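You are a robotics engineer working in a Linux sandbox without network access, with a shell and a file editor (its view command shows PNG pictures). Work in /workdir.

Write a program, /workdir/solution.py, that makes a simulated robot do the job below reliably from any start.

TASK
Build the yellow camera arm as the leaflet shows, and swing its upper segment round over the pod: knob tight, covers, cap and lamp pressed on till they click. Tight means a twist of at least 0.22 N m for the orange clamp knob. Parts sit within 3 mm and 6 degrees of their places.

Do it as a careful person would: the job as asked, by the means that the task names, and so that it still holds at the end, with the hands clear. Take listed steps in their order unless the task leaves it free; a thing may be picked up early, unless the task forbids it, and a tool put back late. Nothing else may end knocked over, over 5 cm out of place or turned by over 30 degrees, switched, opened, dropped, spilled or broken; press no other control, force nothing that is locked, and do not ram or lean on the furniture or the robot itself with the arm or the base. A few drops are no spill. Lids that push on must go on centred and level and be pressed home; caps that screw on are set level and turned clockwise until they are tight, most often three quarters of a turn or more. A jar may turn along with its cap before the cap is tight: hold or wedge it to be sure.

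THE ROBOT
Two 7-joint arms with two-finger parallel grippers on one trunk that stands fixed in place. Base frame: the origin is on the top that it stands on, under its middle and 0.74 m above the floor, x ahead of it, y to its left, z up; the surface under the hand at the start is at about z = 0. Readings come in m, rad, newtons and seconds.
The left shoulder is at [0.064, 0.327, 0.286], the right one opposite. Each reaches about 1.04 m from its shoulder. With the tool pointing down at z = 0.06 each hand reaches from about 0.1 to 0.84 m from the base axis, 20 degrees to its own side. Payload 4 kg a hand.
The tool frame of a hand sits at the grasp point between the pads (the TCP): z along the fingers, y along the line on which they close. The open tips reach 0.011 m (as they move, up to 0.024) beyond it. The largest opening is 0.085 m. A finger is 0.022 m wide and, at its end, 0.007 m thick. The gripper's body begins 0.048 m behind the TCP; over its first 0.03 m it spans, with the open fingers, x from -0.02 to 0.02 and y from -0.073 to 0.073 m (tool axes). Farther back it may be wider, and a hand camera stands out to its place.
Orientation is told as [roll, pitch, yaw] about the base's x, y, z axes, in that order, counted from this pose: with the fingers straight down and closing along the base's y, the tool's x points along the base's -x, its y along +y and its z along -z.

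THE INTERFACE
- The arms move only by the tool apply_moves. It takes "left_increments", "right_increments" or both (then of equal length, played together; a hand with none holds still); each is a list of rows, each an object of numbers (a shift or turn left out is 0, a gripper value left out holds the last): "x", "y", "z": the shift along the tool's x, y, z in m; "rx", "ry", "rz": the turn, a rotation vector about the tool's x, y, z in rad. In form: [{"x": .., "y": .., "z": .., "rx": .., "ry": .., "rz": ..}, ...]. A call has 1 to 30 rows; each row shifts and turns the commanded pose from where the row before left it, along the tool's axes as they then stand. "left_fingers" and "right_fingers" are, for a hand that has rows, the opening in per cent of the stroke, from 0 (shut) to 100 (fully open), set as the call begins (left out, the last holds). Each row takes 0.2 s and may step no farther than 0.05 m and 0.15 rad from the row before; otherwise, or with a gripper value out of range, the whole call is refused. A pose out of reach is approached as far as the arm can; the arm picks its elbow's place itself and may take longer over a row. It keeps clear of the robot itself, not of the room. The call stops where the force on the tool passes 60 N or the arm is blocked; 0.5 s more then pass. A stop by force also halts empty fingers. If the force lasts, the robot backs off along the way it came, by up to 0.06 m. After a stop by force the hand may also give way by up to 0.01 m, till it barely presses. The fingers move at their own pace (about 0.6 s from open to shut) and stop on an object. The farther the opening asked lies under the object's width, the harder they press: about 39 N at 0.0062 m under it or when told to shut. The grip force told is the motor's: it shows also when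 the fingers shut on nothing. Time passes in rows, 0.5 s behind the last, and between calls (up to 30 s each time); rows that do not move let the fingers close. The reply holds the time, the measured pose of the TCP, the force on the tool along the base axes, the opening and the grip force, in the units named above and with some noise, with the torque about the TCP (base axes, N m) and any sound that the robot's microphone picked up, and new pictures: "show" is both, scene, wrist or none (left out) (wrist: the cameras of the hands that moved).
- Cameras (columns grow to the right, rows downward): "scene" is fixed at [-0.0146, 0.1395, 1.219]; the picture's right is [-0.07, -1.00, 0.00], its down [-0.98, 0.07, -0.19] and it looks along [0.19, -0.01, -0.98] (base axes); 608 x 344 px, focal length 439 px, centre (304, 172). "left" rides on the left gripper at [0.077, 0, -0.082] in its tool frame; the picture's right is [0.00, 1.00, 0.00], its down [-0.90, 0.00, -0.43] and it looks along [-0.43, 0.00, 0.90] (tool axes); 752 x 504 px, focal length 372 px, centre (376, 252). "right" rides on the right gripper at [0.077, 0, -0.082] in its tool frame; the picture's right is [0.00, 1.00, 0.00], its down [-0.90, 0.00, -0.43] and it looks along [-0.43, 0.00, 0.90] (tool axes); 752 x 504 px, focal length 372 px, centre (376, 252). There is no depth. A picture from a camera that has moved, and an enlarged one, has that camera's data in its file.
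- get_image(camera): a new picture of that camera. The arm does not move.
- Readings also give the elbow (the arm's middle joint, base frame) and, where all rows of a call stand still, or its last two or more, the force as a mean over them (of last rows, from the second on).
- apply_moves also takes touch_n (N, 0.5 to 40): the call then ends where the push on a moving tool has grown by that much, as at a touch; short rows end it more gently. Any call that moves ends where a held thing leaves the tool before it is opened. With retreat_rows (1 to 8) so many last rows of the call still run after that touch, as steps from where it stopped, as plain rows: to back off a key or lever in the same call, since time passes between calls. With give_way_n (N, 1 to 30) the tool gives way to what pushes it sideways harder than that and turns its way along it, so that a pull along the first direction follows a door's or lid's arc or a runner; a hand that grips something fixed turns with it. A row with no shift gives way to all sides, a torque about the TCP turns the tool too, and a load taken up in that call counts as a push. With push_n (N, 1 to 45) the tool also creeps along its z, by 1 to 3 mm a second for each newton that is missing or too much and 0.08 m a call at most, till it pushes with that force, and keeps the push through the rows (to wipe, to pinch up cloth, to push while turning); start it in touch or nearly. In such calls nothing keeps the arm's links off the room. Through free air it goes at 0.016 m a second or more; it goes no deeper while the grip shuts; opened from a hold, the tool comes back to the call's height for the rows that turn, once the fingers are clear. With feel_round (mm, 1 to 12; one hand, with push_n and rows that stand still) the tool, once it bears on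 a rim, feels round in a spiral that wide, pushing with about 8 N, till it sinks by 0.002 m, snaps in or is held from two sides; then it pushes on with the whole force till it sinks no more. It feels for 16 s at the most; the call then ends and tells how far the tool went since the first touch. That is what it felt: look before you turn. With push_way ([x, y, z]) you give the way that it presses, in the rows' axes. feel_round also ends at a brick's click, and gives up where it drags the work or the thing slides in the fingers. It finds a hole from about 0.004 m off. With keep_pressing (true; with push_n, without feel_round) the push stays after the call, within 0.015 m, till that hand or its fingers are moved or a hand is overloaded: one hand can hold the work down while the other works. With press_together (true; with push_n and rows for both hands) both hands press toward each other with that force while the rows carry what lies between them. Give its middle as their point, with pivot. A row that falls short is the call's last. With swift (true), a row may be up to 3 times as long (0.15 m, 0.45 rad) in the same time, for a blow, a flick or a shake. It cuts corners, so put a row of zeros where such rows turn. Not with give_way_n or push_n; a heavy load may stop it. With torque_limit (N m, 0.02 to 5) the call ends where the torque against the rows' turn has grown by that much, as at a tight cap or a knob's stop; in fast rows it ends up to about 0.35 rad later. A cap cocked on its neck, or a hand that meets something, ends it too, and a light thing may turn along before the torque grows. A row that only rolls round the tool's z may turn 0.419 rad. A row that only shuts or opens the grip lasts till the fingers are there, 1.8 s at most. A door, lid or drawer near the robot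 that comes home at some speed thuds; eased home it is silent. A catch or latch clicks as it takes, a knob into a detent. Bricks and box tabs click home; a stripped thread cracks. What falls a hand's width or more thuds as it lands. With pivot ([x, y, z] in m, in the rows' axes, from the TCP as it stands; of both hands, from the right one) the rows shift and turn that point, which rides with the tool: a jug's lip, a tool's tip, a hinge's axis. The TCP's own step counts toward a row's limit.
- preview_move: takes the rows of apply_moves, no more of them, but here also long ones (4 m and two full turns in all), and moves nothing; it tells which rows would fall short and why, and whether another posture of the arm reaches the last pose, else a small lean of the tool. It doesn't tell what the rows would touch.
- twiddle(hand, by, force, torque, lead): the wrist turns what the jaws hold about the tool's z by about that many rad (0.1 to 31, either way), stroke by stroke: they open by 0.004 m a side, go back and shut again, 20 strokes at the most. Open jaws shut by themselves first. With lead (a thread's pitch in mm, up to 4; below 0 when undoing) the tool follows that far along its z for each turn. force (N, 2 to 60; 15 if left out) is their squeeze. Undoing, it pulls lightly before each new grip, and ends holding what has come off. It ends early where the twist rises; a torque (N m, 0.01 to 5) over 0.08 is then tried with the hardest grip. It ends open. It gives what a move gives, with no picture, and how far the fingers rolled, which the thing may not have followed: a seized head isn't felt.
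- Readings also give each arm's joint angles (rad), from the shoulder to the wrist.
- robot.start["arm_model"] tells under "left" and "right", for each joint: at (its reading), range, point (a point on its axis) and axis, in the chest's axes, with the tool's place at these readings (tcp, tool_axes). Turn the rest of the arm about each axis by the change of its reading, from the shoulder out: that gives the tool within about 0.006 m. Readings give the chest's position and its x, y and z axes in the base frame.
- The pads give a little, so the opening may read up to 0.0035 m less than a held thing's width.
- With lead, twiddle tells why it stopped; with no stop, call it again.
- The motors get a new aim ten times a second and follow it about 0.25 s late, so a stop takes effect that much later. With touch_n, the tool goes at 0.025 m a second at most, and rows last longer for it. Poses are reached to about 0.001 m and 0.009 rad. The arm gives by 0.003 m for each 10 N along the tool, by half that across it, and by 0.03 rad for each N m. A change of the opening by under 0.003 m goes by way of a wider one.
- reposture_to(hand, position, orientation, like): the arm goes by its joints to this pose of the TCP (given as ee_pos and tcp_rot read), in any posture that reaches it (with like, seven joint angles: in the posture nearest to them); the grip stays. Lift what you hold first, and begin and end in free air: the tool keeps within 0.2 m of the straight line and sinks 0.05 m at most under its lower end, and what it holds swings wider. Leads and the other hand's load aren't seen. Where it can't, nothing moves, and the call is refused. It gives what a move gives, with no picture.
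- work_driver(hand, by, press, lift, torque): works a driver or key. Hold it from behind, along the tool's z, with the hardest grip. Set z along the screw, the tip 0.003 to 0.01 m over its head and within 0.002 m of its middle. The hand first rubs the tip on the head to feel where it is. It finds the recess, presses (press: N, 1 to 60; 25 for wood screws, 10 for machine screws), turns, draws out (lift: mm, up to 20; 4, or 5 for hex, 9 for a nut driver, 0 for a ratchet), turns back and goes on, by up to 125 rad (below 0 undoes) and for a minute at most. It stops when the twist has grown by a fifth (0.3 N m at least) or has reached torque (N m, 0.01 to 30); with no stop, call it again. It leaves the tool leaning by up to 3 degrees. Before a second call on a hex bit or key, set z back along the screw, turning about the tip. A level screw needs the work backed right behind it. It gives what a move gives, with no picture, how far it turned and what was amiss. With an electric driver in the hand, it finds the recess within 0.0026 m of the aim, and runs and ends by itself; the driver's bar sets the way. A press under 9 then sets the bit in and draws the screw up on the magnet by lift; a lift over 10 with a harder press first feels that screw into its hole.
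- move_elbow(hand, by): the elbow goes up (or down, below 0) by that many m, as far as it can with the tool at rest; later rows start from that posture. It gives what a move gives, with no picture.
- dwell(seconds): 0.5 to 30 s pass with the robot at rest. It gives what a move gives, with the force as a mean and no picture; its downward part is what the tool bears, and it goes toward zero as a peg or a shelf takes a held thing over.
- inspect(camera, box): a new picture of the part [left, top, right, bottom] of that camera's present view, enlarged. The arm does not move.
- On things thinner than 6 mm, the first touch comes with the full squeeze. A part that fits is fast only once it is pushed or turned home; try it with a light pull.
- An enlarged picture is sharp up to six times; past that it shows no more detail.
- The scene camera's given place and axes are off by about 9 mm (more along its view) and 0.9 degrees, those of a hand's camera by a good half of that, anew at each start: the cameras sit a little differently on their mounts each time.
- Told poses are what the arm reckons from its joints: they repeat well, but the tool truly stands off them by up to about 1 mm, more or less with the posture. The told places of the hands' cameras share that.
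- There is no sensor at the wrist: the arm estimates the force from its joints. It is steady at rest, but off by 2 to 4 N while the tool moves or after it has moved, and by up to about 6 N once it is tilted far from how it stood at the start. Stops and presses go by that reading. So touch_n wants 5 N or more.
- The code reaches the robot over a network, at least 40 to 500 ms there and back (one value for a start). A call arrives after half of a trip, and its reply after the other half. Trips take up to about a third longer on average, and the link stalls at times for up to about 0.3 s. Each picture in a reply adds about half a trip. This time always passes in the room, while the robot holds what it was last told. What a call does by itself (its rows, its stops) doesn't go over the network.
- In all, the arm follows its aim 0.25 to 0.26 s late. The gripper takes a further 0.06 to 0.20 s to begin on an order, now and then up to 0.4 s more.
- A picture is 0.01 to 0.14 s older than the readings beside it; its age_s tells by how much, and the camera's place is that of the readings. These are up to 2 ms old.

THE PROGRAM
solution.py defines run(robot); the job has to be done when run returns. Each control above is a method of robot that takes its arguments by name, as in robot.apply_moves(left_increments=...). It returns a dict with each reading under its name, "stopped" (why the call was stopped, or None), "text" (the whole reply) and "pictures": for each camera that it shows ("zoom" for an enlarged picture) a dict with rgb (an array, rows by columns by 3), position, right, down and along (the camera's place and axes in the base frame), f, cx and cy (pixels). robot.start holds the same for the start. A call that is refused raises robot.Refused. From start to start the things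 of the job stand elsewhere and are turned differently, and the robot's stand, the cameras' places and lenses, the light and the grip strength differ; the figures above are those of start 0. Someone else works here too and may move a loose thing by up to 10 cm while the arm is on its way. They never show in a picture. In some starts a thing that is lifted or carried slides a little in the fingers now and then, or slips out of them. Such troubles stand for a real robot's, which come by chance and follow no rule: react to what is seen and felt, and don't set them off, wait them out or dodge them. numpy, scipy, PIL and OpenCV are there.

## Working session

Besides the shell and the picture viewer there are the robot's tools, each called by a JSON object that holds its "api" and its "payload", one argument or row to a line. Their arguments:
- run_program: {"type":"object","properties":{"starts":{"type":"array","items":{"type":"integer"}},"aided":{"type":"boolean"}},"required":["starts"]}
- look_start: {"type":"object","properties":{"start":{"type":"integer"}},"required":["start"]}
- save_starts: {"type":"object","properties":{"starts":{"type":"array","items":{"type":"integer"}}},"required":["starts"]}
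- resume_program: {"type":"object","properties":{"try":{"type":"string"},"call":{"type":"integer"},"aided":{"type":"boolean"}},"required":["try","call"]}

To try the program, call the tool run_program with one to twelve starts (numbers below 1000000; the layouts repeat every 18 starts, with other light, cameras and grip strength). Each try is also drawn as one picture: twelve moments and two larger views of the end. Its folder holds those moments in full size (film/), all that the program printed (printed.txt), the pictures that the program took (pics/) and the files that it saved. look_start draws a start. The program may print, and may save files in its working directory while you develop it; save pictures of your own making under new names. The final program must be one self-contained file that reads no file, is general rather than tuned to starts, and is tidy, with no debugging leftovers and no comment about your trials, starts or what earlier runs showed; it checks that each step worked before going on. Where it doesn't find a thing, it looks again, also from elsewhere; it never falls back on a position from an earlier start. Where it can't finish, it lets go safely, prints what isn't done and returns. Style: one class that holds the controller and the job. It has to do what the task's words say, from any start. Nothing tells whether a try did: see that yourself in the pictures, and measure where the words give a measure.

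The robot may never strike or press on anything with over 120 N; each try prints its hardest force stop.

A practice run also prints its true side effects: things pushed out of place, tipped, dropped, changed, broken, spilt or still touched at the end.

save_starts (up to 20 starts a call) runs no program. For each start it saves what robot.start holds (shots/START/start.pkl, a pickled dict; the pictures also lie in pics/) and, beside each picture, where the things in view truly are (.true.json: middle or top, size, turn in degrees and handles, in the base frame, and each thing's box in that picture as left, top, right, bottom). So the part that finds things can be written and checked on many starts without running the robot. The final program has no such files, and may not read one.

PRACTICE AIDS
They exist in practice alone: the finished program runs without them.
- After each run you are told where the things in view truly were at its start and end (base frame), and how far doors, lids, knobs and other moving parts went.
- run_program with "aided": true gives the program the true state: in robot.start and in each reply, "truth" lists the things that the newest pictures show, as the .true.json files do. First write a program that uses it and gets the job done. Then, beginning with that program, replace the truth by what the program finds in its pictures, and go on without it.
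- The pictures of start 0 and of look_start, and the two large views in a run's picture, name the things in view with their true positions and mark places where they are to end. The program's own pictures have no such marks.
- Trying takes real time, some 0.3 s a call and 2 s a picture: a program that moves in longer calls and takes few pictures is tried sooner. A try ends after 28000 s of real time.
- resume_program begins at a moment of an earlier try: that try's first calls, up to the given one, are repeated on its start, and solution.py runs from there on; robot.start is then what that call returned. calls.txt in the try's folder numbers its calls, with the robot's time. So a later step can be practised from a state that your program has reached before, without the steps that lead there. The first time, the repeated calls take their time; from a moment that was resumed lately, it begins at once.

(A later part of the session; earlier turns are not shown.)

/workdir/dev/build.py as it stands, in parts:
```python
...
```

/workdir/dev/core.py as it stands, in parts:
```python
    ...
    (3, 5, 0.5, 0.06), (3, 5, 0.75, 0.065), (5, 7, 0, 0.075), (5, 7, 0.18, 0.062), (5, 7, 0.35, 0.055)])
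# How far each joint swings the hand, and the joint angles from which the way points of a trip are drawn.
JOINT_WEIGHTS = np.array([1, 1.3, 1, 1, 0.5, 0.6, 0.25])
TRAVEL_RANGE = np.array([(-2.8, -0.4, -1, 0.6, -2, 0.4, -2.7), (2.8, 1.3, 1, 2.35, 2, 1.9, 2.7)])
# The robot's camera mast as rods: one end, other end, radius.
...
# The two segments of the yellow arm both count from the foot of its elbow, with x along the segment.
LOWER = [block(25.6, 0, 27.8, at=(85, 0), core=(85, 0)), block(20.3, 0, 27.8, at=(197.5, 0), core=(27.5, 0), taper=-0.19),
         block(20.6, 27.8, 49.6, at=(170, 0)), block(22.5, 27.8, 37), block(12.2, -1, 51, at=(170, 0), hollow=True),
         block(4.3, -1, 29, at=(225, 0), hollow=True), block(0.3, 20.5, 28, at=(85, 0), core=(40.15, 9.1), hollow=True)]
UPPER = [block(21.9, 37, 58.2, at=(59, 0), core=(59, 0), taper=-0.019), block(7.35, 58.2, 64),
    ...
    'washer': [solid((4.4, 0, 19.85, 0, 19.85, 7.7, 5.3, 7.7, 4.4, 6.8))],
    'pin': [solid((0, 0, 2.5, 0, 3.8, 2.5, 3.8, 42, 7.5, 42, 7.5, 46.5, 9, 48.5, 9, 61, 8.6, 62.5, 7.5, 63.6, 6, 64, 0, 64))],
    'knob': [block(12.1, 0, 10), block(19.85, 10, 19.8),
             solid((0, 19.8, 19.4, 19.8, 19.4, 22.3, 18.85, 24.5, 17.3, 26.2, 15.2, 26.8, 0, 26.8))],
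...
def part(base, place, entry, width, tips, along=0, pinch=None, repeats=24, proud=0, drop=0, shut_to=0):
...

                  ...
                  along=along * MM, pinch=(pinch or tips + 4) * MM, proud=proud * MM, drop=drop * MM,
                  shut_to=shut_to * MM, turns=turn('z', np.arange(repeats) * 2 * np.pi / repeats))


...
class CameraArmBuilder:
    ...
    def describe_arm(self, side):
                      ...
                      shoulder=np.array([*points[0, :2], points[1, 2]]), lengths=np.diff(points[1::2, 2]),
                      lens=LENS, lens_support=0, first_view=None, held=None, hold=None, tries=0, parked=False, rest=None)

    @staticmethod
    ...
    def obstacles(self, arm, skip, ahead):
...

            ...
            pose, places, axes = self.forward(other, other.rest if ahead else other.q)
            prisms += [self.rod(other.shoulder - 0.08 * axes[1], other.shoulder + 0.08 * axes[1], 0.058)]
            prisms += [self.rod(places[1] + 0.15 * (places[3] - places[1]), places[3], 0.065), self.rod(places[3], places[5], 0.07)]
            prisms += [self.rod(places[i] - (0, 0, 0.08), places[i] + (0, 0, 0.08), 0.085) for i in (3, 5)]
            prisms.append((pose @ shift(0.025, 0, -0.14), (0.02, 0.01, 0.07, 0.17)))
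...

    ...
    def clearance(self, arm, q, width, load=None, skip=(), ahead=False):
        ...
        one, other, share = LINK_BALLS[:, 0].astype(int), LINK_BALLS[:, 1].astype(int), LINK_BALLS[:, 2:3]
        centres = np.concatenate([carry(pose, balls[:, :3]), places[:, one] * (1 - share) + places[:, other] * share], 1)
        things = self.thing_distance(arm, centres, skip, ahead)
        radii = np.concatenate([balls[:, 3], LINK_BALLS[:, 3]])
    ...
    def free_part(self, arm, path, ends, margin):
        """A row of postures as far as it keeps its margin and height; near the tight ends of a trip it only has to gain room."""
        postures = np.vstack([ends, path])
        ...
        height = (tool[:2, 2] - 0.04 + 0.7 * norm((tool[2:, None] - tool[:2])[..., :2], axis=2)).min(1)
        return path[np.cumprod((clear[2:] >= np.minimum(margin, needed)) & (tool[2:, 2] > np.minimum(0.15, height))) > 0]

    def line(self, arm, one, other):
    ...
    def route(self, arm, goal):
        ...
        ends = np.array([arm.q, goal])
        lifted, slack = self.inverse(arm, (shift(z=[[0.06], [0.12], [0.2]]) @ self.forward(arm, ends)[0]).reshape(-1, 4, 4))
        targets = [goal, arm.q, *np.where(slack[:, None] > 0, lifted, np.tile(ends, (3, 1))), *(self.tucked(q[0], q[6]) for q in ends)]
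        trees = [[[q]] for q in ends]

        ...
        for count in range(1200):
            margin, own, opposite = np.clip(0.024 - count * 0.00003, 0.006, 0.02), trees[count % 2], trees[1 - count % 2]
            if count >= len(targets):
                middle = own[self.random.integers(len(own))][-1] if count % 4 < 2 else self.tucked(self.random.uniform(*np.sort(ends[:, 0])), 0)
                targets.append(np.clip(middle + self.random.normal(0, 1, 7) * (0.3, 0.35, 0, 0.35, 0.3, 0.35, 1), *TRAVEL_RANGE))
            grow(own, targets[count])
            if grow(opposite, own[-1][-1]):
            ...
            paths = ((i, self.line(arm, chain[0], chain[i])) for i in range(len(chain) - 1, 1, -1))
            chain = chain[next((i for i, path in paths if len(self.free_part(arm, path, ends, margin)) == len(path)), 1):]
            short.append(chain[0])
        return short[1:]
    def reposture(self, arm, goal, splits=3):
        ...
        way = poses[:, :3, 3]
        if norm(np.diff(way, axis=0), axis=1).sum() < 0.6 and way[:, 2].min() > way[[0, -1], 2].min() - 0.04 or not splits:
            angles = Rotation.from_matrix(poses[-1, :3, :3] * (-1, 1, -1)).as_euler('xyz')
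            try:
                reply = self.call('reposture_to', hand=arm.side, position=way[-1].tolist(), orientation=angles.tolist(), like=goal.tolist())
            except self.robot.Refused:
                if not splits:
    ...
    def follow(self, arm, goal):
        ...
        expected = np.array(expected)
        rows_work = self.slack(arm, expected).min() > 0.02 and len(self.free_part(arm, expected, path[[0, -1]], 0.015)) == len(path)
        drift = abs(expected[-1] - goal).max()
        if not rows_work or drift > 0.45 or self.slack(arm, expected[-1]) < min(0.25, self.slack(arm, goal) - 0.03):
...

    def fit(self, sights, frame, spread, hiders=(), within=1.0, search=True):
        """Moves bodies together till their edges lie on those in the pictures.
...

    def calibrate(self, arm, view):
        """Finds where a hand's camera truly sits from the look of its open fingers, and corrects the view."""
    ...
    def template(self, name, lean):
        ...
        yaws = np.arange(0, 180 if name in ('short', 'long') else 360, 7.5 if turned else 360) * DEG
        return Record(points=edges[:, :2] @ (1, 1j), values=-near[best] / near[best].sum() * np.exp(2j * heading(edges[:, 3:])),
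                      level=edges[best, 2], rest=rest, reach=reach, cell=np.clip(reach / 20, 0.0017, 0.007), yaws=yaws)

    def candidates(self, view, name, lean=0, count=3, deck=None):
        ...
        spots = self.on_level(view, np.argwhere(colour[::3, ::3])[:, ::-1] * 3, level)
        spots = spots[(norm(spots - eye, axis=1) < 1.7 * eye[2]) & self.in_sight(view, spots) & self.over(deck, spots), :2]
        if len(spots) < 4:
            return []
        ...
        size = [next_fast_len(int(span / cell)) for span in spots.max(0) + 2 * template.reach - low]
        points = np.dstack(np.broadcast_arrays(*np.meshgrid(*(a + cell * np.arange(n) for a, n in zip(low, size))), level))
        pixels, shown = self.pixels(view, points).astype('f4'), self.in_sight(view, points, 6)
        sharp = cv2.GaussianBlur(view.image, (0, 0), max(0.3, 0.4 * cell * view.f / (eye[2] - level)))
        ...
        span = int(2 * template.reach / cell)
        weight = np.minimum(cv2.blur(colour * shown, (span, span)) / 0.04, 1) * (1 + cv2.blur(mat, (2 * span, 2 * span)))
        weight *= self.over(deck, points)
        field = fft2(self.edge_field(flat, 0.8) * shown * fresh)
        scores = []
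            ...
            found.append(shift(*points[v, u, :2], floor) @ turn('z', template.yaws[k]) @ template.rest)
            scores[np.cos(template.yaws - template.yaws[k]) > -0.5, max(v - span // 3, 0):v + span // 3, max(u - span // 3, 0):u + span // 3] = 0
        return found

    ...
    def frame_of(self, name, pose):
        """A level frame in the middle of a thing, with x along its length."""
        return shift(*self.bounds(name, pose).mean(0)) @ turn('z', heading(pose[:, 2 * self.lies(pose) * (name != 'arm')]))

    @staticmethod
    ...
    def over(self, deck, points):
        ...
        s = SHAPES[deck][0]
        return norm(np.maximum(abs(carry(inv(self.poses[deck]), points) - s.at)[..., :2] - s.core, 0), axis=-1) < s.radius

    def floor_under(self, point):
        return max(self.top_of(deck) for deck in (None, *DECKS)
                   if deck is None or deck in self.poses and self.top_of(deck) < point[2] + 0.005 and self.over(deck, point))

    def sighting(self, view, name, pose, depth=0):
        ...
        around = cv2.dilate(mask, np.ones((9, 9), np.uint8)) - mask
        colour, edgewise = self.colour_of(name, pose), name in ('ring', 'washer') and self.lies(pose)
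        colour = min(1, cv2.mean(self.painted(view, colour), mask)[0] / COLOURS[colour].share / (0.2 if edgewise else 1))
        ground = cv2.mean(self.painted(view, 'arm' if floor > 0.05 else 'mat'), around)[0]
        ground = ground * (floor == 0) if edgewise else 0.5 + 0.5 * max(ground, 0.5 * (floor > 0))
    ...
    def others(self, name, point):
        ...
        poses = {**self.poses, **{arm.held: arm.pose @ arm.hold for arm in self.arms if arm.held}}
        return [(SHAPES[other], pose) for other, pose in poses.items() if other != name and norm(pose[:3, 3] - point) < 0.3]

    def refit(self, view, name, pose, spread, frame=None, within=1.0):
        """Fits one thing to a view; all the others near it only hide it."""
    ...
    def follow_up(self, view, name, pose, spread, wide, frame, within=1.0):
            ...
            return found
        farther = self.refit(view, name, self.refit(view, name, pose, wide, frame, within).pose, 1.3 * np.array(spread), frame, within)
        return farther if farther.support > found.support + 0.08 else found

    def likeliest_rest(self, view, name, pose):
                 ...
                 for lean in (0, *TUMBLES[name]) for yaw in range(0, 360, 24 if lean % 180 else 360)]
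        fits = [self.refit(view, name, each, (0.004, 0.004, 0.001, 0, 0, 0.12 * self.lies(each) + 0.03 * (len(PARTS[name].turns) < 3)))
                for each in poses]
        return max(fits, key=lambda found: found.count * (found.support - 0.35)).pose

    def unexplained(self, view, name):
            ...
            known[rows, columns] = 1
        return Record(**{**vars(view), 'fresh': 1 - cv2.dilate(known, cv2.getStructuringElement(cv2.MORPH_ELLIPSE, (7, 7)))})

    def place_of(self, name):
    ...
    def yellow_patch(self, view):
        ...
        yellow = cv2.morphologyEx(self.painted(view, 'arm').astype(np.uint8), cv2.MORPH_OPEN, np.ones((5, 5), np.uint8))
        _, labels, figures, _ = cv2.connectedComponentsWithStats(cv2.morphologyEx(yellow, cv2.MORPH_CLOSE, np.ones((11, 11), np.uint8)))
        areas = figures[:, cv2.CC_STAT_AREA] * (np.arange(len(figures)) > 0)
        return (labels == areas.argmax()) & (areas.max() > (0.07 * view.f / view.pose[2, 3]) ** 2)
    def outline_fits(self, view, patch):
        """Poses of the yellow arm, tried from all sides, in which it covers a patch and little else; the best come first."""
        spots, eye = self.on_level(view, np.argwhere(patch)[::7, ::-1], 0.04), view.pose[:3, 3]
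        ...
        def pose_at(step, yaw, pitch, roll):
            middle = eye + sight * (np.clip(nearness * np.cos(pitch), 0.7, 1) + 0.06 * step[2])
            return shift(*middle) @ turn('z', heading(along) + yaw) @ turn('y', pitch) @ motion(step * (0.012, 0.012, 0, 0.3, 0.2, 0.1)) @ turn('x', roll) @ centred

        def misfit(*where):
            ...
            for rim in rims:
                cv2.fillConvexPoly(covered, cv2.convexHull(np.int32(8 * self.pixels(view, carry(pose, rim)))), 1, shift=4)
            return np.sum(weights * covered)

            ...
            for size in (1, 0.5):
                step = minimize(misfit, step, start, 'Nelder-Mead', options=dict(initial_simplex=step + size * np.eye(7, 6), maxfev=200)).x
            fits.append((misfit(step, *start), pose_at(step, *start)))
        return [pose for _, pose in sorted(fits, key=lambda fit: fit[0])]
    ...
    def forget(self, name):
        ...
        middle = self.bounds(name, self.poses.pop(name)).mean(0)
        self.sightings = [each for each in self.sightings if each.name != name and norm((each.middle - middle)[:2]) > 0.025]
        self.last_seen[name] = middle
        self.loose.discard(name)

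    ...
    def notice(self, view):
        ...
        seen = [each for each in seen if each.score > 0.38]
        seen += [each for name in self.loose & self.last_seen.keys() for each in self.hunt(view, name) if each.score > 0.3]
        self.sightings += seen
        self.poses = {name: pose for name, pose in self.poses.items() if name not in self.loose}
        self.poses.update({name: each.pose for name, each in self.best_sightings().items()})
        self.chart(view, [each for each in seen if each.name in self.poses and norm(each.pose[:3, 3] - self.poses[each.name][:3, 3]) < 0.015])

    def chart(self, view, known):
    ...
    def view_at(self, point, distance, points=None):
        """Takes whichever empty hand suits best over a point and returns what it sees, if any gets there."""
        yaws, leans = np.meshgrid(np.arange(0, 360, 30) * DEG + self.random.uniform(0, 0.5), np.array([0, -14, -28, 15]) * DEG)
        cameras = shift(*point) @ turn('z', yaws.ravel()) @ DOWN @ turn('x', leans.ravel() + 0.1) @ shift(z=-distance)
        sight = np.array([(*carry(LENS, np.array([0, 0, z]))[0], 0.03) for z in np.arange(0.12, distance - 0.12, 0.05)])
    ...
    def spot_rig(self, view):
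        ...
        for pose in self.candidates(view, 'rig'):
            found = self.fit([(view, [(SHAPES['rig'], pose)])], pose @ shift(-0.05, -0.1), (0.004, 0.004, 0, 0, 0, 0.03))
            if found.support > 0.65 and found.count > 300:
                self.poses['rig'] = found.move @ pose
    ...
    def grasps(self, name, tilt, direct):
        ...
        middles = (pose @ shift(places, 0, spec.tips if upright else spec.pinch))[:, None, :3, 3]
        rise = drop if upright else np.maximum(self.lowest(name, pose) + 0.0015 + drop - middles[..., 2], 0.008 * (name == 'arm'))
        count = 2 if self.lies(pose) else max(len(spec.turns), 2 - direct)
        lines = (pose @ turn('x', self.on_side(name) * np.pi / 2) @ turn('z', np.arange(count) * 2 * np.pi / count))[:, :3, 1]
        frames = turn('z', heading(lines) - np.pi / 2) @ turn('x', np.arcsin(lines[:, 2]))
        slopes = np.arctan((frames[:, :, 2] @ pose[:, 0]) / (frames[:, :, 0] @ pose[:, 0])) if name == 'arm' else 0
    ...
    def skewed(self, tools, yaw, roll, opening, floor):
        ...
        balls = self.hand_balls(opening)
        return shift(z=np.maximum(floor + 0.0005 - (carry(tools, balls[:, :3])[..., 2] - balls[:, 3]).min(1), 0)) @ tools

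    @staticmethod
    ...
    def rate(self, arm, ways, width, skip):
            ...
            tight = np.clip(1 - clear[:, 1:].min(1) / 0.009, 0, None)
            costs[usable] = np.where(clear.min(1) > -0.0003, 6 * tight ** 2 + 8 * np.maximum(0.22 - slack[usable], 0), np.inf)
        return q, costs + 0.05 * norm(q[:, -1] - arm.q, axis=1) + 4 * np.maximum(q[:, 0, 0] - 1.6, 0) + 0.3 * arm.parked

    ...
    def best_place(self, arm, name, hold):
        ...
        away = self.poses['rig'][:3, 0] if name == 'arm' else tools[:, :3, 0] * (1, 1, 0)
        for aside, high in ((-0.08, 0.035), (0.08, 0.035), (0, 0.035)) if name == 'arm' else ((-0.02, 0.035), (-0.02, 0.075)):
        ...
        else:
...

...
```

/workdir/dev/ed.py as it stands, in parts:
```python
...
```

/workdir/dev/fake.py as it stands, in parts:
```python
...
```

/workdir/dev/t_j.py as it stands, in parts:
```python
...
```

```bash
cd /workdir/dev; cat > /tmp/tidy.py <<'E'
import sys; sys.path.insert(0,'/workdir/dev')
from ed import *
sub('20',"""LOWER = [block(25.6, 0, 27.8, at=(85, 0), core=(85, 0)), block(20.3, 0, 27.8, at=(197.5, 0), core=(27.5, 0), taper=-0.19),
""","""LOWER = [block(25.6, 0, 27.8, at=(85, 0), core=(85, 0)),
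         block(20.3, 0, 27.8, at=(197.5, 0), core=(27.5, 0), taper=-0.19),
""")
sub('20',"7.5, 46.5, 9, 48.5, 9, 61, 8.6,","7.5, 46.5, 9, 48.5,\n                   9, 61, 8.6,")
sub('30',"lens=LENS, lens_support=0, first_view=None, held=None, hold=None, tries=0, parked=False, rest=None)","lens=LENS, lens_support=0, first_view=None, held=None, hold=None, tries=0,\n                      parked=False, rest=None)")
sub('30',"""            prisms += [self.rod(other.shoulder - 0.08 * axes[1], other.shoulder + 0.08 * axes[1], 0.058)]
            prisms += [self.rod(places[1] + 0.15 * (places[3] - places[1]), places[3], 0.065), self.rod(places[3], places[5], 0.07)]
""","""            prisms += [self.rod(other.shoulder - 0.08 * axes[1], other.shoulder + 0.08 * axes[1], 0.058),
                       self.rod(places[1] + 0.15 * (places[3] - places[1]), places[3], 0.065),
                       self.rod(places[3], places[5], 0.07)]
""")
sub('30',"""        centres = np.concatenate([carry(pose, balls[:, :3]), places[:, one] * (1 - share) + places[:, other] * share], 1)
""","""        links = places[:, one] * (1 - share) + places[:, other] * share
        centres = np.concatenate([carry(pose, balls[:, :3]), links], 1)
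""")
sub('30','''"""A row of postures as far as it keeps its margin and height; near the tight ends of a trip it only has to gain room."""''',
 '''"""A row of postures as far as it keeps its margin and height; near a trip's ends it only has to gain room."""''')
sub('30',"""        return path[np.cumprod((clear[2:] >= np.minimum(margin, needed)) & (tool[2:, 2] > np.minimum(0.15, height))) > 0]
""","""        free = (clear[2:] >= np.minimum(margin, needed)) & (tool[2:, 2] > np.minimum(0.15, height))
        return path[np.cumprod(free) > 0]
""")
sub('30',"""        lifted, slack = self.inverse(arm, (shift(z=[[0.06], [0.12], [0.2]]) @ self.forward(arm, ends)[0]).reshape(-1, 4, 4))
        targets = [goal, arm.q, *np.where(slack[:, None] > 0, lifted, np.tile(ends, (3, 1))), *(self.tucked(q[0], q[6]) for q in ends)]
""","""        above = shift(z=[[0.06], [0.12], [0.2]]) @ self.forward(arm, ends)[0]
        lifted, slack = self.inverse(arm, above.reshape(-1, 4, 4))
        lifted = np.where(slack[:, None] > 0, lifted, np.tile(ends, (3, 1)))
        targets = [goal, arm.q, *lifted, *(self.tucked(q[0], q[6]) for q in ends)]
""")
sub('30',"""            margin, own, opposite = np.clip(0.024 - count * 0.00003, 0.006, 0.02), trees[count % 2], trees[1 - count % 2]
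            if count >= len(targets):
                middle = own[self.random.integers(len(own))][-1] if count % 4 < 2 else self.tucked(self.random.uniform(*np.sort(ends[:, 0])), 0)
                targets.append(np.clip(middle + self.random.normal(0, 1, 7) * (0.3, 0.35, 0, 0.35, 0.3, 0.35, 1), *TRAVEL_RANGE))
""","""            margin = np.clip(0.024 - count * 0.00003, 0.006, 0.02)
            own, opposite = trees[count % 2], trees[1 - count % 2]
            if count >= len(targets):
                if count % 4 < 2:
                    middle = own[self.random.integers(len(own))][-1]
                else:
                    middle = self.tucked(self.random.uniform(*np.sort(ends[:, 0])), 0)
                targets.append(np.clip(middle + self.random.normal(0, 1, 7) * TRAVEL_SCATTER, *TRAVEL_RANGE))
""")
sub('10',"""# How far each joint swings the hand, and the joint angles from which the way points of a trip are drawn.
""","""# How far each joint swings the hand, and the scatter and the range of a trip's way points.
""")
sub('10',"TRAVEL_RANGE = ","TRAVEL_SCATTER = np.array([0.3, 0.35, 0, 0.35, 0.3, 0.35, 1])\nTRAVEL_RANGE = ")
sub('30',"""            chain = chain[next((i for i, path in paths if len(self.free_part(arm, path, ends, margin)) == len(path)), 1):]
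""","""            farthest = next((i for i, path in paths if len(self.free_part(arm, path, ends, margin)) == len(path)), 1)
            chain = chain[farthest:]
""")
sub('30',"""        if norm(np.diff(way, axis=0), axis=1).sum() < 0.6 and way[:, 2].min() > way[[0, -1], 2].min() - 0.04 or not splits:
""","""        length, sag = norm(np.diff(way, axis=0), axis=1).sum(), way[[0, -1], 2].min() - way[:, 2].min()
        if length < 0.6 and sag < 0.04 or not splits:
""")
sub('30',"position=way[-1].tolist(), orientation=angles.tolist(), like=goal.tolist())","position=way[-1].tolist(),\n                                  orientation=angles.tolist(), like=goal.tolist())")
sub('30',"""        rows_work = self.slack(arm, expected).min() > 0.02 and len(self.free_part(arm, expected, path[[0, -1]], 0.015)) == len(path)
""","""        rows_work = (self.slack(arm, expected).min() > 0.02
                     and len(self.free_part(arm, expected, path[[0, -1]], 0.015)) == len(path))
""")
sub('50',"""        return Record(points=edges[:, :2] @ (1, 1j), values=-near[best] / near[best].sum() * np.exp(2j * heading(edges[:, 3:])),
                      level=edges[best, 2], rest=rest, reach=reach, cell=np.clip(reach / 20, 0.0017, 0.007), yaws=yaws)
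""","""        values = -near[best] / near[best].sum() * np.exp(2j * heading(edges[:, 3:]))
        return Record(points=edges[:, :2] @ (1, 1j), values=values, level=edges[best, 2], rest=rest, reach=reach,
                      cell=np.clip(reach / 20, 0.0017, 0.007), yaws=yaws)
""")
sub('50',"""        spots = spots[(norm(spots - eye, axis=1) < 1.7 * eye[2]) & self.in_sight(view, spots) & self.over(deck, spots), :2]
""","""        near = norm(spots - eye, axis=1) < 1.7 * eye[2]
        spots = spots[near & self.in_sight(view, spots) & self.over(deck, spots), :2]
""")
sub('50',"""        points = np.dstack(np.broadcast_arrays(*np.meshgrid(*(a + cell * np.arange(n) for a, n in zip(low, size))), level))
""","""        grid = np.meshgrid(*(first + cell * np.arange(cells) for first, cells in zip(low, size)))
        points = np.dstack(np.broadcast_arrays(*grid, level))
""")
sub('50',"""        weight = np.minimum(cv2.blur(colour * shown, (span, span)) / 0.04, 1) * (1 + cv2.blur(mat, (2 * span, 2 * span)))
        weight *= self.over(deck, points)
""","""        weight = np.minimum(cv2.blur(colour * shown, (span, span)) / 0.04, 1)
        weight *= (1 + cv2.blur(mat, (2 * span, 2 * span))) * self.over(deck, points)
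""")
sub('50',"""            scores[np.cos(template.yaws - template.yaws[k]) > -0.5, max(v - span // 3, 0):v + span // 3, max(u - span // 3, 0):u + span // 3] = 0
""","""            rows, columns = (slice(max(index - span // 3, 0), index + span // 3) for index in (v, u))
            scores[np.cos(template.yaws - template.yaws[k]) > -0.5, rows, columns] = 0
""")
sub('50',"""        return shift(*self.bounds(name, pose).mean(0)) @ turn('z', heading(pose[:, 2 * self.lies(pose) * (name != 'arm')]))
""","""        length = pose[:, 2 if self.lies(pose) and name != 'arm' else 0]
        return shift(*self.bounds(name, pose).mean(0)) @ turn('z', heading(length))
""")
sub('50',"""        return norm(np.maximum(abs(carry(inv(self.poses[deck]), points) - s.at)[..., :2] - s.core, 0), axis=-1) < s.radius
""","""        local = carry(inv(self.poses[deck]), points) - s.at
        return norm(np.maximum(abs(local[..., :2]) - s.core, 0), axis=-1) < s.radius
""")
sub('50',"""        return max(self.top_of(deck) for deck in (None, *DECKS)
                   if deck is None or deck in self.poses and self.top_of(deck) < point[2] + 0.005 and self.over(deck, point))
""","""        tops = [self.top_of(deck) for deck in DECKS if deck in self.poses and self.over(deck, point)]
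        return max([0.0] + [top for top in tops if top < point[2] + 0.005])
""")
sub('50',"""        colour, edgewise = self.colour_of(name, pose), name in ('ring', 'washer') and self.lies(pose)
        colour = min(1, cv2.mean(self.painted(view, colour), mask)[0] / COLOURS[colour].share / (0.2 if edgewise else 1))
""","""        paint, edgewise = self.colour_of(name, pose), name in ('ring', 'washer') and self.lies(pose)
        colour = min(1, cv2.mean(self.painted(view, paint), mask)[0] / COLOURS[paint].share / (0.2 if edgewise else 1))
""")
sub('50',"""        return [(SHAPES[other], pose) for other, pose in poses.items() if other != name and norm(pose[:3, 3] - point) < 0.3]
""","""        return [(SHAPES[other], pose) for other, pose in poses.items()
                if other != name and norm(pose[:3, 3] - point) < 0.3]
""")
sub('50',"""        farther = self.refit(view, name, self.refit(view, name, pose, wide, frame, within).pose, 1.3 * np.array(spread), frame, within)
""","""        rough = self.refit(view, name, pose, wide, frame, within)
        farther = self.refit(view, name, rough.pose, 1.3 * np.array(spread), frame, within)
""")
sub('50',"""        fits = [self.refit(view, name, each, (0.004, 0.004, 0.001, 0, 0, 0.12 * self.lies(each) + 0.03 * (len(PARTS[name].turns) < 3)))
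                for each in poses]
""","""        yaw_doubts = [0.12 * self.lies(each) + 0.03 * PARTS[name].oblong for each in poses]
        fits = [self.refit(view, name, each, (0.004, 0.004, 0.001, 0, 0, yaw)) for each, yaw in zip(poses, yaw_doubts)]
""")
sub('20',"""shut_to=shut_to * MM, turns=turn('z', np.arange(repeats) * 2 * np.pi / repeats))""","""shut_to=shut_to * MM, oblong=repeats < 3, turns=turn('z', np.arange(repeats) * 2 * np.pi / repeats))""")
sub('60',"(0.002, 0.002, 0.003, 0, 0, 0.03 * (len(PARTS[name].turns) < 3))","(0.002, 0.002, 0.003, 0, 0, 0.03 * PARTS[name].oblong)")
sub('60',"return 0.003, 0.003, 0, 0, 0, 0.03 * (len(PARTS[name].turns) < 3)","return 0.003, 0.003, 0, 0, 0, 0.03 * PARTS[name].oblong")
sub('60',"0.01 * (len(PARTS[name].turns) < 3))","0.01 * PARTS[name].oblong)")
sub('50',"""        return Record(**{**vars(view), 'fresh': 1 - cv2.dilate(known, cv2.getStructuringElement(cv2.MORPH_ELLIPSE, (7, 7)))})
""","""        known = cv2.dilate(known, cv2.getStructuringElement(cv2.MORPH_ELLIPSE, (7, 7)))
        return Record(**{**vars(view), 'fresh': 1 - known})
""")
sub('50',"""        _, labels, figures, _ = cv2.connectedComponentsWithStats(cv2.morphologyEx(yellow, cv2.MORPH_CLOSE, np.ones((11, 11), np.uint8)))
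""","""        yellow = cv2.morphologyEx(yellow, cv2.MORPH_CLOSE, np.ones((11, 11), np.uint8))
        _, labels, figures, _ = cv2.connectedComponentsWithStats(yellow)
""")
sub('50','"""Poses of the yellow arm, tried from all sides, in which it covers a patch and little else; the best come first."""','"""Poses of the yellow arm, tried from all sides, in which it covers a patch and little else, best first."""')
sub('50',"""            return shift(*middle) @ turn('z', heading(along) + yaw) @ turn('y', pitch) @ motion(step * (0.012, 0.012, 0, 0.3, 0.2, 0.1)) @ turn('x', roll) @ centred
""","""            frame = shift(*middle) @ turn('z', heading(along) + yaw) @ turn('y', pitch)
            return frame @ motion(step * (0.012, 0.012, 0, 0.3, 0.2, 0.1)) @ turn('x', roll) @ centred
""")
sub('50',"""                cv2.fillConvexPoly(covered, cv2.convexHull(np.int32(8 * self.pixels(view, carry(pose, rim)))), 1, shift=4)
""","""                hull = cv2.convexHull(np.int32(8 * self.pixels(view, carry(pose, rim))))
                cv2.fillConvexPoly(covered, hull, 1, shift=4)
""")
sub('50',"""                step = minimize(misfit, step, start, 'Nelder-Mead', options=dict(initial_simplex=step + size * np.eye(7, 6), maxfev=200)).x
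""","""                options = dict(initial_simplex=step + size * np.eye(7, 6), maxfev=200)
                step = minimize(misfit, step, start, 'Nelder-Mead', options=options).x
""")
sub('50',"""        self.sightings = [each for each in self.sightings if each.name != name and norm((each.middle - middle)[:2]) > 0.025]
""","""        self.sightings = [each for each in self.sightings
                          if each.name != name and norm((each.middle - middle)[:2]) > 0.025]
""")
sub('50',"""        seen += [each for name in self.loose & self.last_seen.keys() for each in self.hunt(view, name) if each.score > 0.3]
""","""        for name in sorted(self.loose & self.last_seen.keys()):
            seen += [each for each in self.hunt(view, name) if each.score > 0.3]
""")
sub('50',"""        self.chart(view, [each for each in seen if each.name in self.poses and norm(each.pose[:3, 3] - self.poses[each.name][:3, 3]) < 0.015])
""","""        seen = [each for each in seen if each.name in self.poses]
        self.chart(view, [each for each in seen if norm((each.pose - self.poses[each.name])[:3, 3]) < 0.015])
""")
sub('50',"""        yaws, leans = np.meshgrid(np.arange(0, 360, 30) * DEG + self.random.uniform(0, 0.5), np.array([0, -14, -28, 15]) * DEG)
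""","""        yaws = np.arange(0, 360, 30) * DEG + self.random.uniform(0, 0.5)
        yaws, leans = np.meshgrid(yaws, np.array([0, -14, -28, 15]) * DEG)
""")
sub('50',"""            found = self.fit([(view, [(SHAPES['rig'], pose)])], pose @ shift(-0.05, -0.1), (0.004, 0.004, 0, 0, 0, 0.03))
""","""            middle = pose @ shift(-0.05, -0.1)
            found = self.fit([(view, [(SHAPES['rig'], pose)])], middle, (0.004, 0.004, 0, 0, 0, 0.03))
""")
sub('60',"""        rise = drop if upright else np.maximum(self.lowest(name, pose) + 0.0015 + drop - middles[..., 2], 0.008 * (name == 'arm'))
""","""        deepest = self.lowest(name, pose) + 0.0015
        rise = drop if upright else np.maximum(deepest + drop - middles[..., 2], 0.008 * (name == 'arm'))
""")
sub('60',"""        lines = (pose @ turn('x', self.on_side(name) * np.pi / 2) @ turn('z', np.arange(count) * 2 * np.pi / count))[:, :3, 1]
""","""        turns = turn('z', np.arange(count) * 2 * np.pi / count)
        lines = (pose @ turn('x', self.on_side(name) * np.pi / 2) @ turns)[:, :3, 1]
""")
sub('60',"""        return shift(z=np.maximum(floor + 0.0005 - (carry(tools, balls[:, :3])[..., 2] - balls[:, 3]).min(1), 0)) @ tools
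""","""        bottoms = (carry(tools, balls[:, :3])[..., 2] - balls[:, 3]).min(1)
        return shift(z=np.maximum(floor + 0.0005 - bottoms, 0)) @ tools
""")
sub('60',"""            costs[usable] = np.where(clear.min(1) > -0.0003, 6 * tight ** 2 + 8 * np.maximum(0.22 - slack[usable], 0), np.inf)
""","""            strain = np.maximum(0.22 - slack[usable], 0)
            costs[usable] = np.where(clear.min(1) > -0.0003, 6 * tight ** 2 + 8 * strain, np.inf)
""")
sub('60',"""        for aside, high in ((-0.08, 0.035), (0.08, 0.035), (0, 0.035)) if name == 'arm' else ((-0.02, 0.035), (-0.02, 0.075)):
            ways = shift(z=np.array([0, 0, 0.5, 1, 1]) * (spec.entry - spec.drop) + (0, 0.008, 0.004, 0.01, high)) @ tools[:, None]
""","""        ends = ((-0.08, 0.035), (0.08, 0.035), (0, 0.035)) if name == 'arm' else ((-0.02, 0.035), (-0.02, 0.075))
        for aside, high in ends:
            heights = np.array([0, 0, 0.5, 1, 1]) * (spec.entry - spec.drop) + (0, 0.008, 0.004, 0.01, high)
            ways = shift(z=heights) @ tools[:, None]
""")
sub('60',"""            usable = (shut > -0.0015) & (room > 0.004) & (abs(hold[1, 2]) < 0.2) & (name != 'knob' or hold[2, 2] < -0.98)
""","""            usable = (shut > -0.0015) & (room > 0.004) & square
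""")
sub('60',"""        ends = ((-0.08, 0.035), (0.08""","""        square = abs(hold[1, 2]) < 0.2 and (name != 'knob' or hold[2, 2] < -0.98)
        ends = ((-0.08, 0.035), (0.08""")
sub('60',"""            leans = 0 if direct or name not in TUMBLES else np.array([min(abs(self.leans_in_reach(name, hold)), default=np.inf) for hold in holds])
""","""            leans = 0
            if name in TUMBLES and not direct:
                leans = np.array([min(abs(self.leans_in_reach(name, hold)), default=np.inf) for hold in holds])
""")
sub('60',"""            rests = turn('y', [*self.leans_in_reach(name, arm.hold)] or [0]) @ turn('z', np.pi / 2 - heading(arm.hold[1]))
""","""            leans = [*self.leans_in_reach(name, arm.hold)] or [0]
            rests = turn('y', leans) @ turn('z', np.pi / 2 - heading(arm.hold[1]))
""")
sub('60',"""        room = np.minimum(room, 0.04) * np.all((spots > MAT[0] + balls[:, 3:]) & (spots < MAT[1] - balls[:, 3:]), (1, 2))
""","""        on_mat = np.all((spots > MAT[0] + balls[:, 3:]) & (spots < MAT[1] - balls[:, 3:]), (1, 2))
        room = np.minimum(room, 0.04) * on_mat
""")
sub('60','"""Finds a loose part, looks closely if it lies on its side or may have fallen, and returns the doubt about its pose."""','"""Finds a loose part, looks closely if it lies or may have fallen, and returns the doubt about its pose."""')
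sub('60',"""        found = self.follow_up(view, arm.held, pose, (0.0015, 0.0007, 0.001, 0.004, 0.03, 0.004), (0.005, 0.0007, 0.005, 0, 0.15, 0), pads)
""","""        spread, wide = (0.0015, 0.0007, 0.001, 0.004, 0.03, 0.004), (0.005, 0.0007, 0.005, 0, 0.15, 0)
        found = self.follow_up(view, arm.held, pose, spread, wide, pads)
""")
sub('60',"""        tools = goal @ shift(top[0], 0, top[1] + 0.011 * abs(np.sin(tilts))) @ turn('z', yaws) @ DOWN @ turn('y', tilts) @ shift(z=-fingertip(top[2]))
""","""        spots = goal @ shift(top[0], 0, top[1] + 0.011 * abs(np.sin(tilts)))
        tools = spots @ turn('z', yaws) @ DOWN @ turn('y', tilts) @ shift(z=-fingertip(top[2]))
""")
sub('60',"""            view = self.look(arm, np.vstack([self.bounds(name, arm.pose @ arm.hold), self.bounds(name, goal), mouth[:3, 3]]))
""","""            points = np.vstack([self.bounds(name, arm.pose @ arm.hold), self.bounds(name, goal), mouth[:3, 3]])
            view = self.look(arm, points)
""")
sub('60',"""        before = self.poses[spec.base]
        base = self.follow_up(view, spec.base, before, (0.002, 0.002, 0.0007, 0, 0, 0.003), (0.005, 0.005, 0, 0, 0, 0.015), mouth, 0.09)
""","""        before = self.poses[spec.base]
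        spread, wide = (0.002, 0.002, 0.0007, 0, 0, 0.003), (0.005, 0.005, 0, 0, 0, 0.015)
        base = self.follow_up(view, spec.base, before, spread, wide, mouth, 0.09)
""")
sub('60',"""        tool = shift(*goal[:3, 3]) @ shift(z=PARTS[name].tips + fingertip(PARTS[name].width)) @ turn('z', heading(arm.pose[:, 0])) @ DOWN
""","""        grip = shift(*goal[:3, 3]) @ shift(z=PARTS[name].tips + fingertip(PARTS[name].width))
        tool = grip @ turn('z', heading(arm.pose[:, 0])) @ DOWN
""")
sub('70','"""Poses of the upper segment from where it is to its detent, and back about the post till the head is over the pod."""','"""Poses of the upper segment on to its detent, and then about the post till the head is over the pod."""')
sub('70',"""        grips = np.array([shift(x, 0, 0.0405 + 0.011 * (np.cos(tilt) + abs(np.sin(tilt)))) @ turn('z', yaw) @ DOWN @ turn('y', tilt)
                          @ shift(z=-0.011) for x in (0.1, 0.07) for yaw in (0, np.pi) for tilt in TILTS[:5]])
        for arm, last in ((arm, last) for arm in self.arms for last in (26, 13)):
            ways = way[:last:4] @ grips[:, None]
            ways = np.concatenate([ways[:, :1], shift(z=0.06) @ ways[:, :1], ways[:, 1:], shift(z=0.06) @ ways[:, -1:]], 1)
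""","""        grips = np.array([shift(x, 0, 0.0405 + 0.011 * (np.cos(tilt) + abs(np.sin(tilt))))
                          @ turn('z', yaw) @ DOWN @ turn('y', tilt) @ shift(z=-0.011)
                          for x, yaw, tilt in itertools.product((0.1, 0.07), (0, np.pi), TILTS[:5])])
        for arm, last in itertools.product(self.arms, (26, 13)):
            ways, up = way[:last:4] @ grips[:, None], shift(z=0.06)
            ways = np.concatenate([ways[:, :1], up @ ways[:, :1], ways[:, 1:], up @ ways[:, -1:]], 1)
""")
sub('70',"""            options.append(Record(arm=arm, last=last, cost=costs.min(), q=q[costs.argmin()], grip=grips[costs.argmin()]))
""","""            best = costs.argmin()
            options.append(Record(arm=arm, last=last, cost=costs[best], q=q[best], grip=grips[best]))
""")
E
python3 /tmp/tidy.py; awk 'length>120 {print FILENAME":"FNR": "$0}' src/* | cut -c1-200; python3 build.py core; wc -l core.py; grep -n "self.fit(\|doubt\b" core.py | cut -c1-170; grep -n "\.fit(\|def fit" common.py t_j.py t_d.py
```

```text
1714 core.py
164:# The doubt about the six motions of the yellow arm, and of a small part, that has come to rest askew.
748:        `sights` pairs views with their bodies, and `spread` is the doubt about each of the six motions of
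750:        frame, the share of edge points that found an edge, their number, and the doubt that is left.
753:        result = Record(move=np.eye(4), step=step, support=0.0, count=0, doubt=spread)
776:            doubt = inv(rows.T * weights @ rows + np.eye(6))
777:            step = step + spread * (doubt @ (rows.T @ (weights * gaps) - step / np.maximum(spread, 1e-9)))
779:                      support=np.mean(strengths * (abs(gaps) < 1.2)), doubt=spread * np.sqrt(np.diag(doubt)))
787:            found = self.fit([(own, [(FINGER, move @ pose) for pose in fingers])], move @ frame, np.array(spread) * MM)
892:        found = self.fit([(view, [(SHAPES[name], pose)])], self.frame_of(name, pose),
914:        found = self.fit([(view, [(SHAPES[name], pose)])], frame, spread, self.others(name, frame[:3, 3]), within)
1118:            found = self.fit([(view, [(SHAPES['rig'], pose)])], middle, (0.004, 0.004, 0, 0, 0, 0.03))
1354:        """Finds a loose part, looks closely if it lies or may have fallen, and returns the doubt about its pose."""
```

```bash
cd /workdir/dev; grep -n "\.doubt\|search=" core.py common.py t_j.py t_d.py | cut -c1-150; cp core.py /tmp/core_before_fit.py
cat > /tmp/tidy2.py <<'E'
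import sys; sys.path.insert(0,'/workdir/dev')
from ed import *
between('40',"    def fit(self, sights","    def calibrate(",'''    def fit(self, view, bodies, frame, spread, hiders=(), within=1.0):
        """Moves bodies together till their edges lie on those in a view.

        `spread` is the doubt about each of the six motions of `frame`. Only edges `within` that distance of
        the frame count. The result has the move in the base frame and as a step of the frame, the number of
        edge points, and the share of them that found an edge.
        """
        spread, step = np.array(spread, float), np.zeros(6)
        for rough in (True, False):
            start = frame @ motion(step) @ inv(frame)
            near = (start @ frame)[:3, 3], within
            edges = self.visible_edges(view, [(shape, start @ pose) for shape, pose in bodies], hiders, near)
            if len(edges) <= 8:
                return Record(move=np.eye(4), step=np.zeros(6), count=0, support=0.0)
            if rough:
                step = self.search_edges(view, edges, frame, spread)
        for reach in np.geomspace(2, 0.7, 7):
            move = frame @ motion(step) @ inv(frame) @ inv(start)
            moved = np.hstack([carry(move, edges[:, :3]), edges[:, 3:] @ move[:3, :3].T])
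            pixels, normals, moves = self.picture_edges(view, moved, frame)
            gaps, strengths = self.nearest_edges(view, pixels, normals, reach)
            rows = np.einsum('ni,nij->nj', normals, moves) * spread
            weights = 0.3 * strengths * np.exp(-0.5 * (gaps / reach) ** 2)
            pull = rows.T @ (weights * gaps) - step / np.maximum(spread, 1e-9)
            step = step + spread * np.linalg.solve(rows.T * weights @ rows + np.eye(6), pull)
        return Record(move=frame @ motion(step) @ inv(frame), step=step, count=len(gaps),
                      support=np.mean(strengths * (abs(gaps) < 1.2)))

''')
sub('40',"self.fit([(own, [(FINGER, move @ pose) for pose in fingers])], move","self.fit(own, [(FINGER, move @ pose) for pose in fingers], move")
sub('50',"self.fit([(view, [(SHAPES[name], pose)])], self.frame_of","self.fit(view, [(SHAPES[name], pose)], self.frame_of")
sub('50',"self.fit([(view, [(SHAPES[name], pose)])], frame,","self.fit(view, [(SHAPES[name], pose)], frame,")
sub('50',"""            middle = pose @ shift(-0.05, -0.1)
            found = self.fit([(view, [(SHAPES['rig'], pose)])], middle, (0.004""","""            found = self.fit(view, [(SHAPES['rig'], pose)], pose @ shift(-0.05, -0.1), (0.004""")
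E
python3 /tmp/tidy2.py; python3 build.py core; awk 'length>120' src/*; cat vv.py | head -40; cat common.py | head -80
```

```text
core.py:745:    def fit(self, sights, frame, spread, hiders=(), within=1.0, search=True):
"""vv.py run n[:name] ... : views with the model drawn on (poses as they stood before the fit)"""
from off import *
def getv(run,n):
    d=pickle.load(open((glob.glob('/workdir/runs/%s/v%03d.pkl'%(run,n))+glob.glob('/workdir/runs/%s*/v%03d.pkl'%(run,n)))[0],'rb')); v=Record(**d)
    if v.rgb.ndim<3: v.rgb=cv2.imdecode(v.rgb,1)
    v.image=cv2.GaussianBlur(np.sqrt(v.rgb.astype('f4')/255),(0,0),0.7); v.fresh=np.ones(v.rgb.shape[:2],'f4'); return v
if __name__=='__main__':
  ims=[];names=[]; n_=len(sys.argv)-2; W=752 if n_<=4 else 600 if n_<=9 else 450; H=W*504//752
  for a in sys.argv[2:]:
    run=sys.argv[1]
    if '/' in a: run,a=a.split('/')
    n,*nm=a.split(':'); v=getv(run,int(n)); P=dict(v.poses)
    if v.held: P[v.held]=v.tool@v.hold
    nm=[x for x in nm if x in P]
    ims.append(draw(v,[(SHAPES[x],P[x]) for x in nm],crop=False,size=(W,H)) if nm else cv2.resize((255*(v.rgb/255.)**0.75).astype('u1'),(W,H),interpolation=cv2.INTER_AREA)); names.append(a)
  if os.path.exists('/workdir/dev/t.png'): os.remove('/workdir/dev/t.png')
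  sheet(ims,min(n_,2 if n_<=4 else 3 if n_<=9 else 4),(W,H),names)
import pickle, time, os, traceback, builtins
NAMES={'bronze thrust ring':'ring','yellow jointed arm':'arm','red locating pin':'pin','test pod':'pod','thick washer':'washer','nylon sleeve':'sleeve','round camera':'camera','orange clamp knob':'knob','long cable cover':'long','short cable cover':'short','grey elbow cap':'cap','green signal lamp':'lamp','parts holder':'holder','camera arm upper segment':'upper'}
class Spy:
    """keeps the newest truth"""
    def __init__(s,r): s.r=r; s.truth={}; s.n=0
    def __getattr__(s,k):
        f=getattr(s.r,k)
        if not callable(f) or k=='Refused': return f
        def g(**a):
            x=f(**a); s.n+=1
            if k in('inspect','get_image'): s.truth={NAMES[t['name']]:t for t in x.get('truth') or [] if t['name'] in NAMES}
            return x
        return g
def print(*a,**k):
    builtins.print(*a,**k)
    with open('log.txt','a') as f:
        builtins.print('%6.1f'%getattr(Dev,'now',0),'PRINT',*a,file=f)
        import sys
        if sys.exc_info()[0] not in (None,RuntimeError): f.write(traceback.format_exc())
def r1(x,n=1): return np.round(np.asarray(x,float),n).tolist()
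class Dev(CameraArmBuilder):
    """Logs calls, keeps pictures."""
    def log(self,*a):
        with open('log.txt','a') as f: builtins.print('%6.1f'%getattr(Dev,'now',0),*a,file=f)
    def note(self,r):
        Dev.now=r['time']; self.last=r; return super().note(r)
    def call(self,control,**k):
        try: return super().call(control,**k)
        except self.robot.Refused as e:
            self.log('REFUSED',control,str(e)[:300],k.get('hand'),r1(self.arms[k.get('hand')=='right'].q,2),r1(k.get('like',0),2),r1(k.get('position',0),3)); self.last=None; raise
        finally:
            r=self.last
            if r is not None and control!='dwell':
                side=k.get('hand') or ('left' if 'left_increments' in k else 'right')
                arm=self.arms[side=='right']
                known=('time','left_','right_','chest','left joints','right joints')
                extra=[l for l in r['text'].split('\n') if l and not l.startswith(known)]
                opts={a:(len(b) if a.endswith('increments') else r1(b,2) if not isinstance(b,(str,bool)) else b) for a,b in k.items() if a not in('like','position','orientation','hand','push_way')}
                self.log(' #%d'%self.robot.n,control[:5],side[0],' '.join('%s=%s'%(a.replace(side+'_','')[:9],b) for a,b in opts.items()),'p',r1(arm.pose[:3,3]*1000),'w%.1f'%(arm.width*1000),'g%.0f'%r[side+'_gripper_force'],'F',r[side+'_ft_force'],('q',r1(arm.q,2)) if control=='twiddle' else '','STOP' if r['stopped'] else '',' | '.join(e[:260] for e in extra if not e.startswith(('pic','Pic','scene','truth'))))
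    def look(self,arm,points=None):
        v=super().look(arm,points); self.nv=getattr(self,'nv',0)+1
        d=dict(vars(v)); d.pop('image'); d.pop('fresh'); d.update(poses=dict(self.poses),held=arm.held,hold=arm.hold,side=arm.side,width=arm.width,lens=arm.lens,truth=self.robot.truth)
        d['rgb']=cv2.imencode('.jpg',v.rgb,[cv2.IMWRITE_JPEG_QUALITY,97,cv2.IMWRITE_JPEG_SAMPLING_FACTOR,cv2.IMWRITE_JPEG_SAMPLING_FACTOR_444])[1]
        pickle.dump(d,open('v%03d.pkl'%self.nv,'wb')); self.log('VIEW',self.nv,arm.side,'zoom %.1f'%(v.f/372)); return v
    quiet=False
    def likeliest_rest(self,view,name,pose):
        self.quiet=True
        try: return super().likeliest_rest(view,name,pose)
        finally: self.quiet=False
    def refit(self,view,name,pose,spread,frame=None,within=1.0):
        r=super().refit(view,name,pose,spread,frame,within)
        if self.quiet: return r
        t=self.robot.truth.get(name); e=''
        if t and name not in('upper',):
            c=carry(r.pose,np.array([0.107*(name=='arm'),0,t['size'][2]/2]))[0]; e='err %s tilt %s'%(r1((c-t['centre'])*1000),t['tilt'])
        self.log('   fit',name,r1(r.step*np.repeat([1000,1/DEG],3)),'sup %.2f n %d'%(r.support,r.count),e); return r
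    def mount(self,name):
        self.log('=====',name,'#%d'%self.robot.n); self.save(); return super().mount(name)
    def swing(self):
        self.log('=====','swing','#%d'%self.robot.n); self.save(); ok=super().swing(); self.log('SWING',ok,r1(np.array(self.swing_way()[1:])/DEG,2)); return ok
    def save(self):
        d={k:v for k,v in vars(self).items() if k not in('robot','last','troubles')}
        d['arms']=[Record(**{**vars(a),'first_view':Record(f=a.first_view.f,centre=a.first_view.centre,rgb=np.zeros((504,752,0)))}) for a in self.arms]
        pickle.dump(d,open('state%d.pkl'%self.robot.n,'wb'))
    def plan(self,name,direct,skew=(0,0)):
        p=super().plan(name,direct,skew)
        if (p or direct) and not any(a.held for a in self.arms): self.log('PLAN',name,direct,r1(np.array(skew)/DEG),'lean %.0f'%(np.arccos(np.clip(self.poses[name][2,2],-1,1))/DEG),p and (p.arm.side,r1(p.cost),r1(np.arccos(-p.way[0][2,2])/DEG)))
        return p
    def seat(self,arm,tool):
        ok=super().seat(arm,tool); self.log('SEAT',arm.held,r1(ok*1000),r1((arm.pose-tool)[:3,3]*1000),'tilt %.0f'%(np.arccos(-tool[2,2])/DEG)); return ok
    def lose(self,name):
        self.log('LOSE',name); super().lose(name)
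    def notice(self,view):
        super().notice(view); self.log('SEEN',' '.join('%s%d%s'%(n[:4],100*e.score,'@%.0f'%(np.arccos(max(-1,e.pose[2,2]))/DEG) if e.pose[2,2]<0.9 else '') for n,e in self.best_sightings().items()))

def resumed(robot,runs,steps=1):
    """runs: list of (run, call); picks the one whose time matches"""
    import glob
    for run,call in runs:
        d=pickle.load(open('/workdir/runs/%s/state%d.pkl'%(run,call),'rb'))
```

```bash
cd /workdir/dev; cat /tmp/src_039/*.py > /tmp/core_old.py; cat off.py | head -30; cat > /tmp/eq.py <<'E'
import sys; sys.path.insert(0,'/workdir/dev'); sys.path.insert(0,'/tmp')
from sd import *
import core_old, core
for s in (1,9,15):
    out=[]
    for M in (core_old,core):
        b=M.CameraArmBuilder(Fake(s))
        b.find_rig()
        vs,T,rig=data(s)
        for v in vs[:4]:
            v.fresh=np.ones(v.rgb.shape[:2],'f4'); b.notice(v)
        n=sorted(b.poses)
        b.lose('cap'); b.notice(vs[1])
        pl=b.plan('ring',True)
        out.append((n,b.poses,b.arms[0].lens,pl and pl.cost, b.clutter))
    print(s,out[0][0]==out[1][0],max(abs(out[0][1][k]-out[1][1][k]).max() for k in out[0][1]),abs(out[0][2]-out[1][2]).max(),out[0][3],out[1][3],abs(out[0][4]-out[1][4]).max())
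E
timeout 500 python3 /tmp/eq.py
```

```text
"""offline helpers"""
import os; os.environ['OMP_NUM_THREADS']=os.environ['OPENBLAS_NUM_THREADS']='1'
import sys,pickle,glob,time,os; sys.path.insert(0,'/workdir/dev')
from fake import Fake
from core import *
import core
np.set_printoptions(precision=2,suppress=True,linewidth=170)
B=CameraArmBuilder(Fake(0))
def load(f,err=np.eye(4),width=0.085):
    p=pickle.load(open(f,'rb')) if isinstance(f,str) else f
    T=shift(*p['position']); T[:3,:3]=np.transpose([p['right'],p['down'],p['along']])
    a=Record(lens_error=err,pose=p.get('tool',T@inv(LENS)@turn('z',0)),width=p.get('width',width))
    if 'tool' not in p: a.pose=T@inv(LENS@turn('z',np.pi/2))
    v=B.view_of(a,p); v.told=T; v.width=a.width; return v
def draw(view,bodies,hiders=(),scale=1,gamma=0.75,crop=True,size=None):
    e=B.visible_edges(view,bodies,hiders,(bodies[0][1][:3,3],9))
    px=B.pixels(view,e[:,:3]); im=(255*(view.rgb/255.)**gamma).astype('u1')
    lo=np.array([0,0]);hi=np.array(im.shape[1::-1])
    if crop and len(px): lo=np.maximum(px.min(0)-12,0).astype(int); hi=np.minimum(px.max(0)+12,hi).astype(int)
    im=im[lo[1]:hi[1],lo[0]:hi[0]]
    if size: scale=min(size[0]/im.shape[1],size[1]/im.shape[0])
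    im=cv2.resize(im,None,fx=scale,fy=scale,interpolation=cv2.INTER_CUBIC)
    for u,v in (px-lo+0.5)*scale-0.5: cv2.circle(im,(int(u*16),int(v*16)),12,(255,0,255),-1,cv2.LINE_AA,4)
    return im
def sheet(ims,cols,size,names=None,out='/workdir/dev/t.png'):
    W=np.zeros((size[1]*((len(ims)+cols-1)//cols),size[0]*cols,3),'u1')
    for i,m in enumerate(ims):
        m=m[:size[1],:size[0]].copy()
        if names: cv2.putText(m,names[i],(2,12),0,0.45,(255,255,0))
        W[i//cols*size[1]:,i%cols*size[0]:][:m.shape[0],:m.shape[1]]=mTraceback (most recent call last):
  File "/tmp/eq.py", line 13, in <module>
    b.lose('cap'); b.notice(vs[1])
                   ~~~~~~~~^^^^^^^
  File "/tmp/core_old.py", line 1043, in notice
    seen += [each for name in self.loose & self.last_seen.keys() for each in self.hunt(view, name) if each.score > 0.3]
                                                                             ~~~~~~~~~^^^^^^^^^^^^
  File "/tmp/core_old.py", line 1001, in hunt
    seen += [self.sighting(view, name, shift(z=height) @ self.place_of(name), 0.002)
                                                         ~~~~~~~~~~~~~^^^^^^
  File "/tmp/core_old.py", line 922, in place_of
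    return self.poses[PARTS[name].base] @ PARTS[name].place
           ~~~~~~~~~~^^^^^^^^^^^^^^^^^^
KeyError: 'upper'
```

```bash
cd /workdir/dev; sed -i "s/b.lose('cap')/b.lose('knob')/" /tmp/eq.py; timeout 550 python3 /tmp/eq.py
```

```text
Traceback (most recent call last):
  File "/tmp/eq.py", line 14, in <module>
    pl=b.plan('ring',True)
  File "/tmp/core_old.py", line 1229, in plan
    pose, width, options = self.poses[name], PARTS[name].width + 0.01 * self.on_side(name), []
                           ~~~~~~~~~~^^^^^^
KeyError: 'ring'
```

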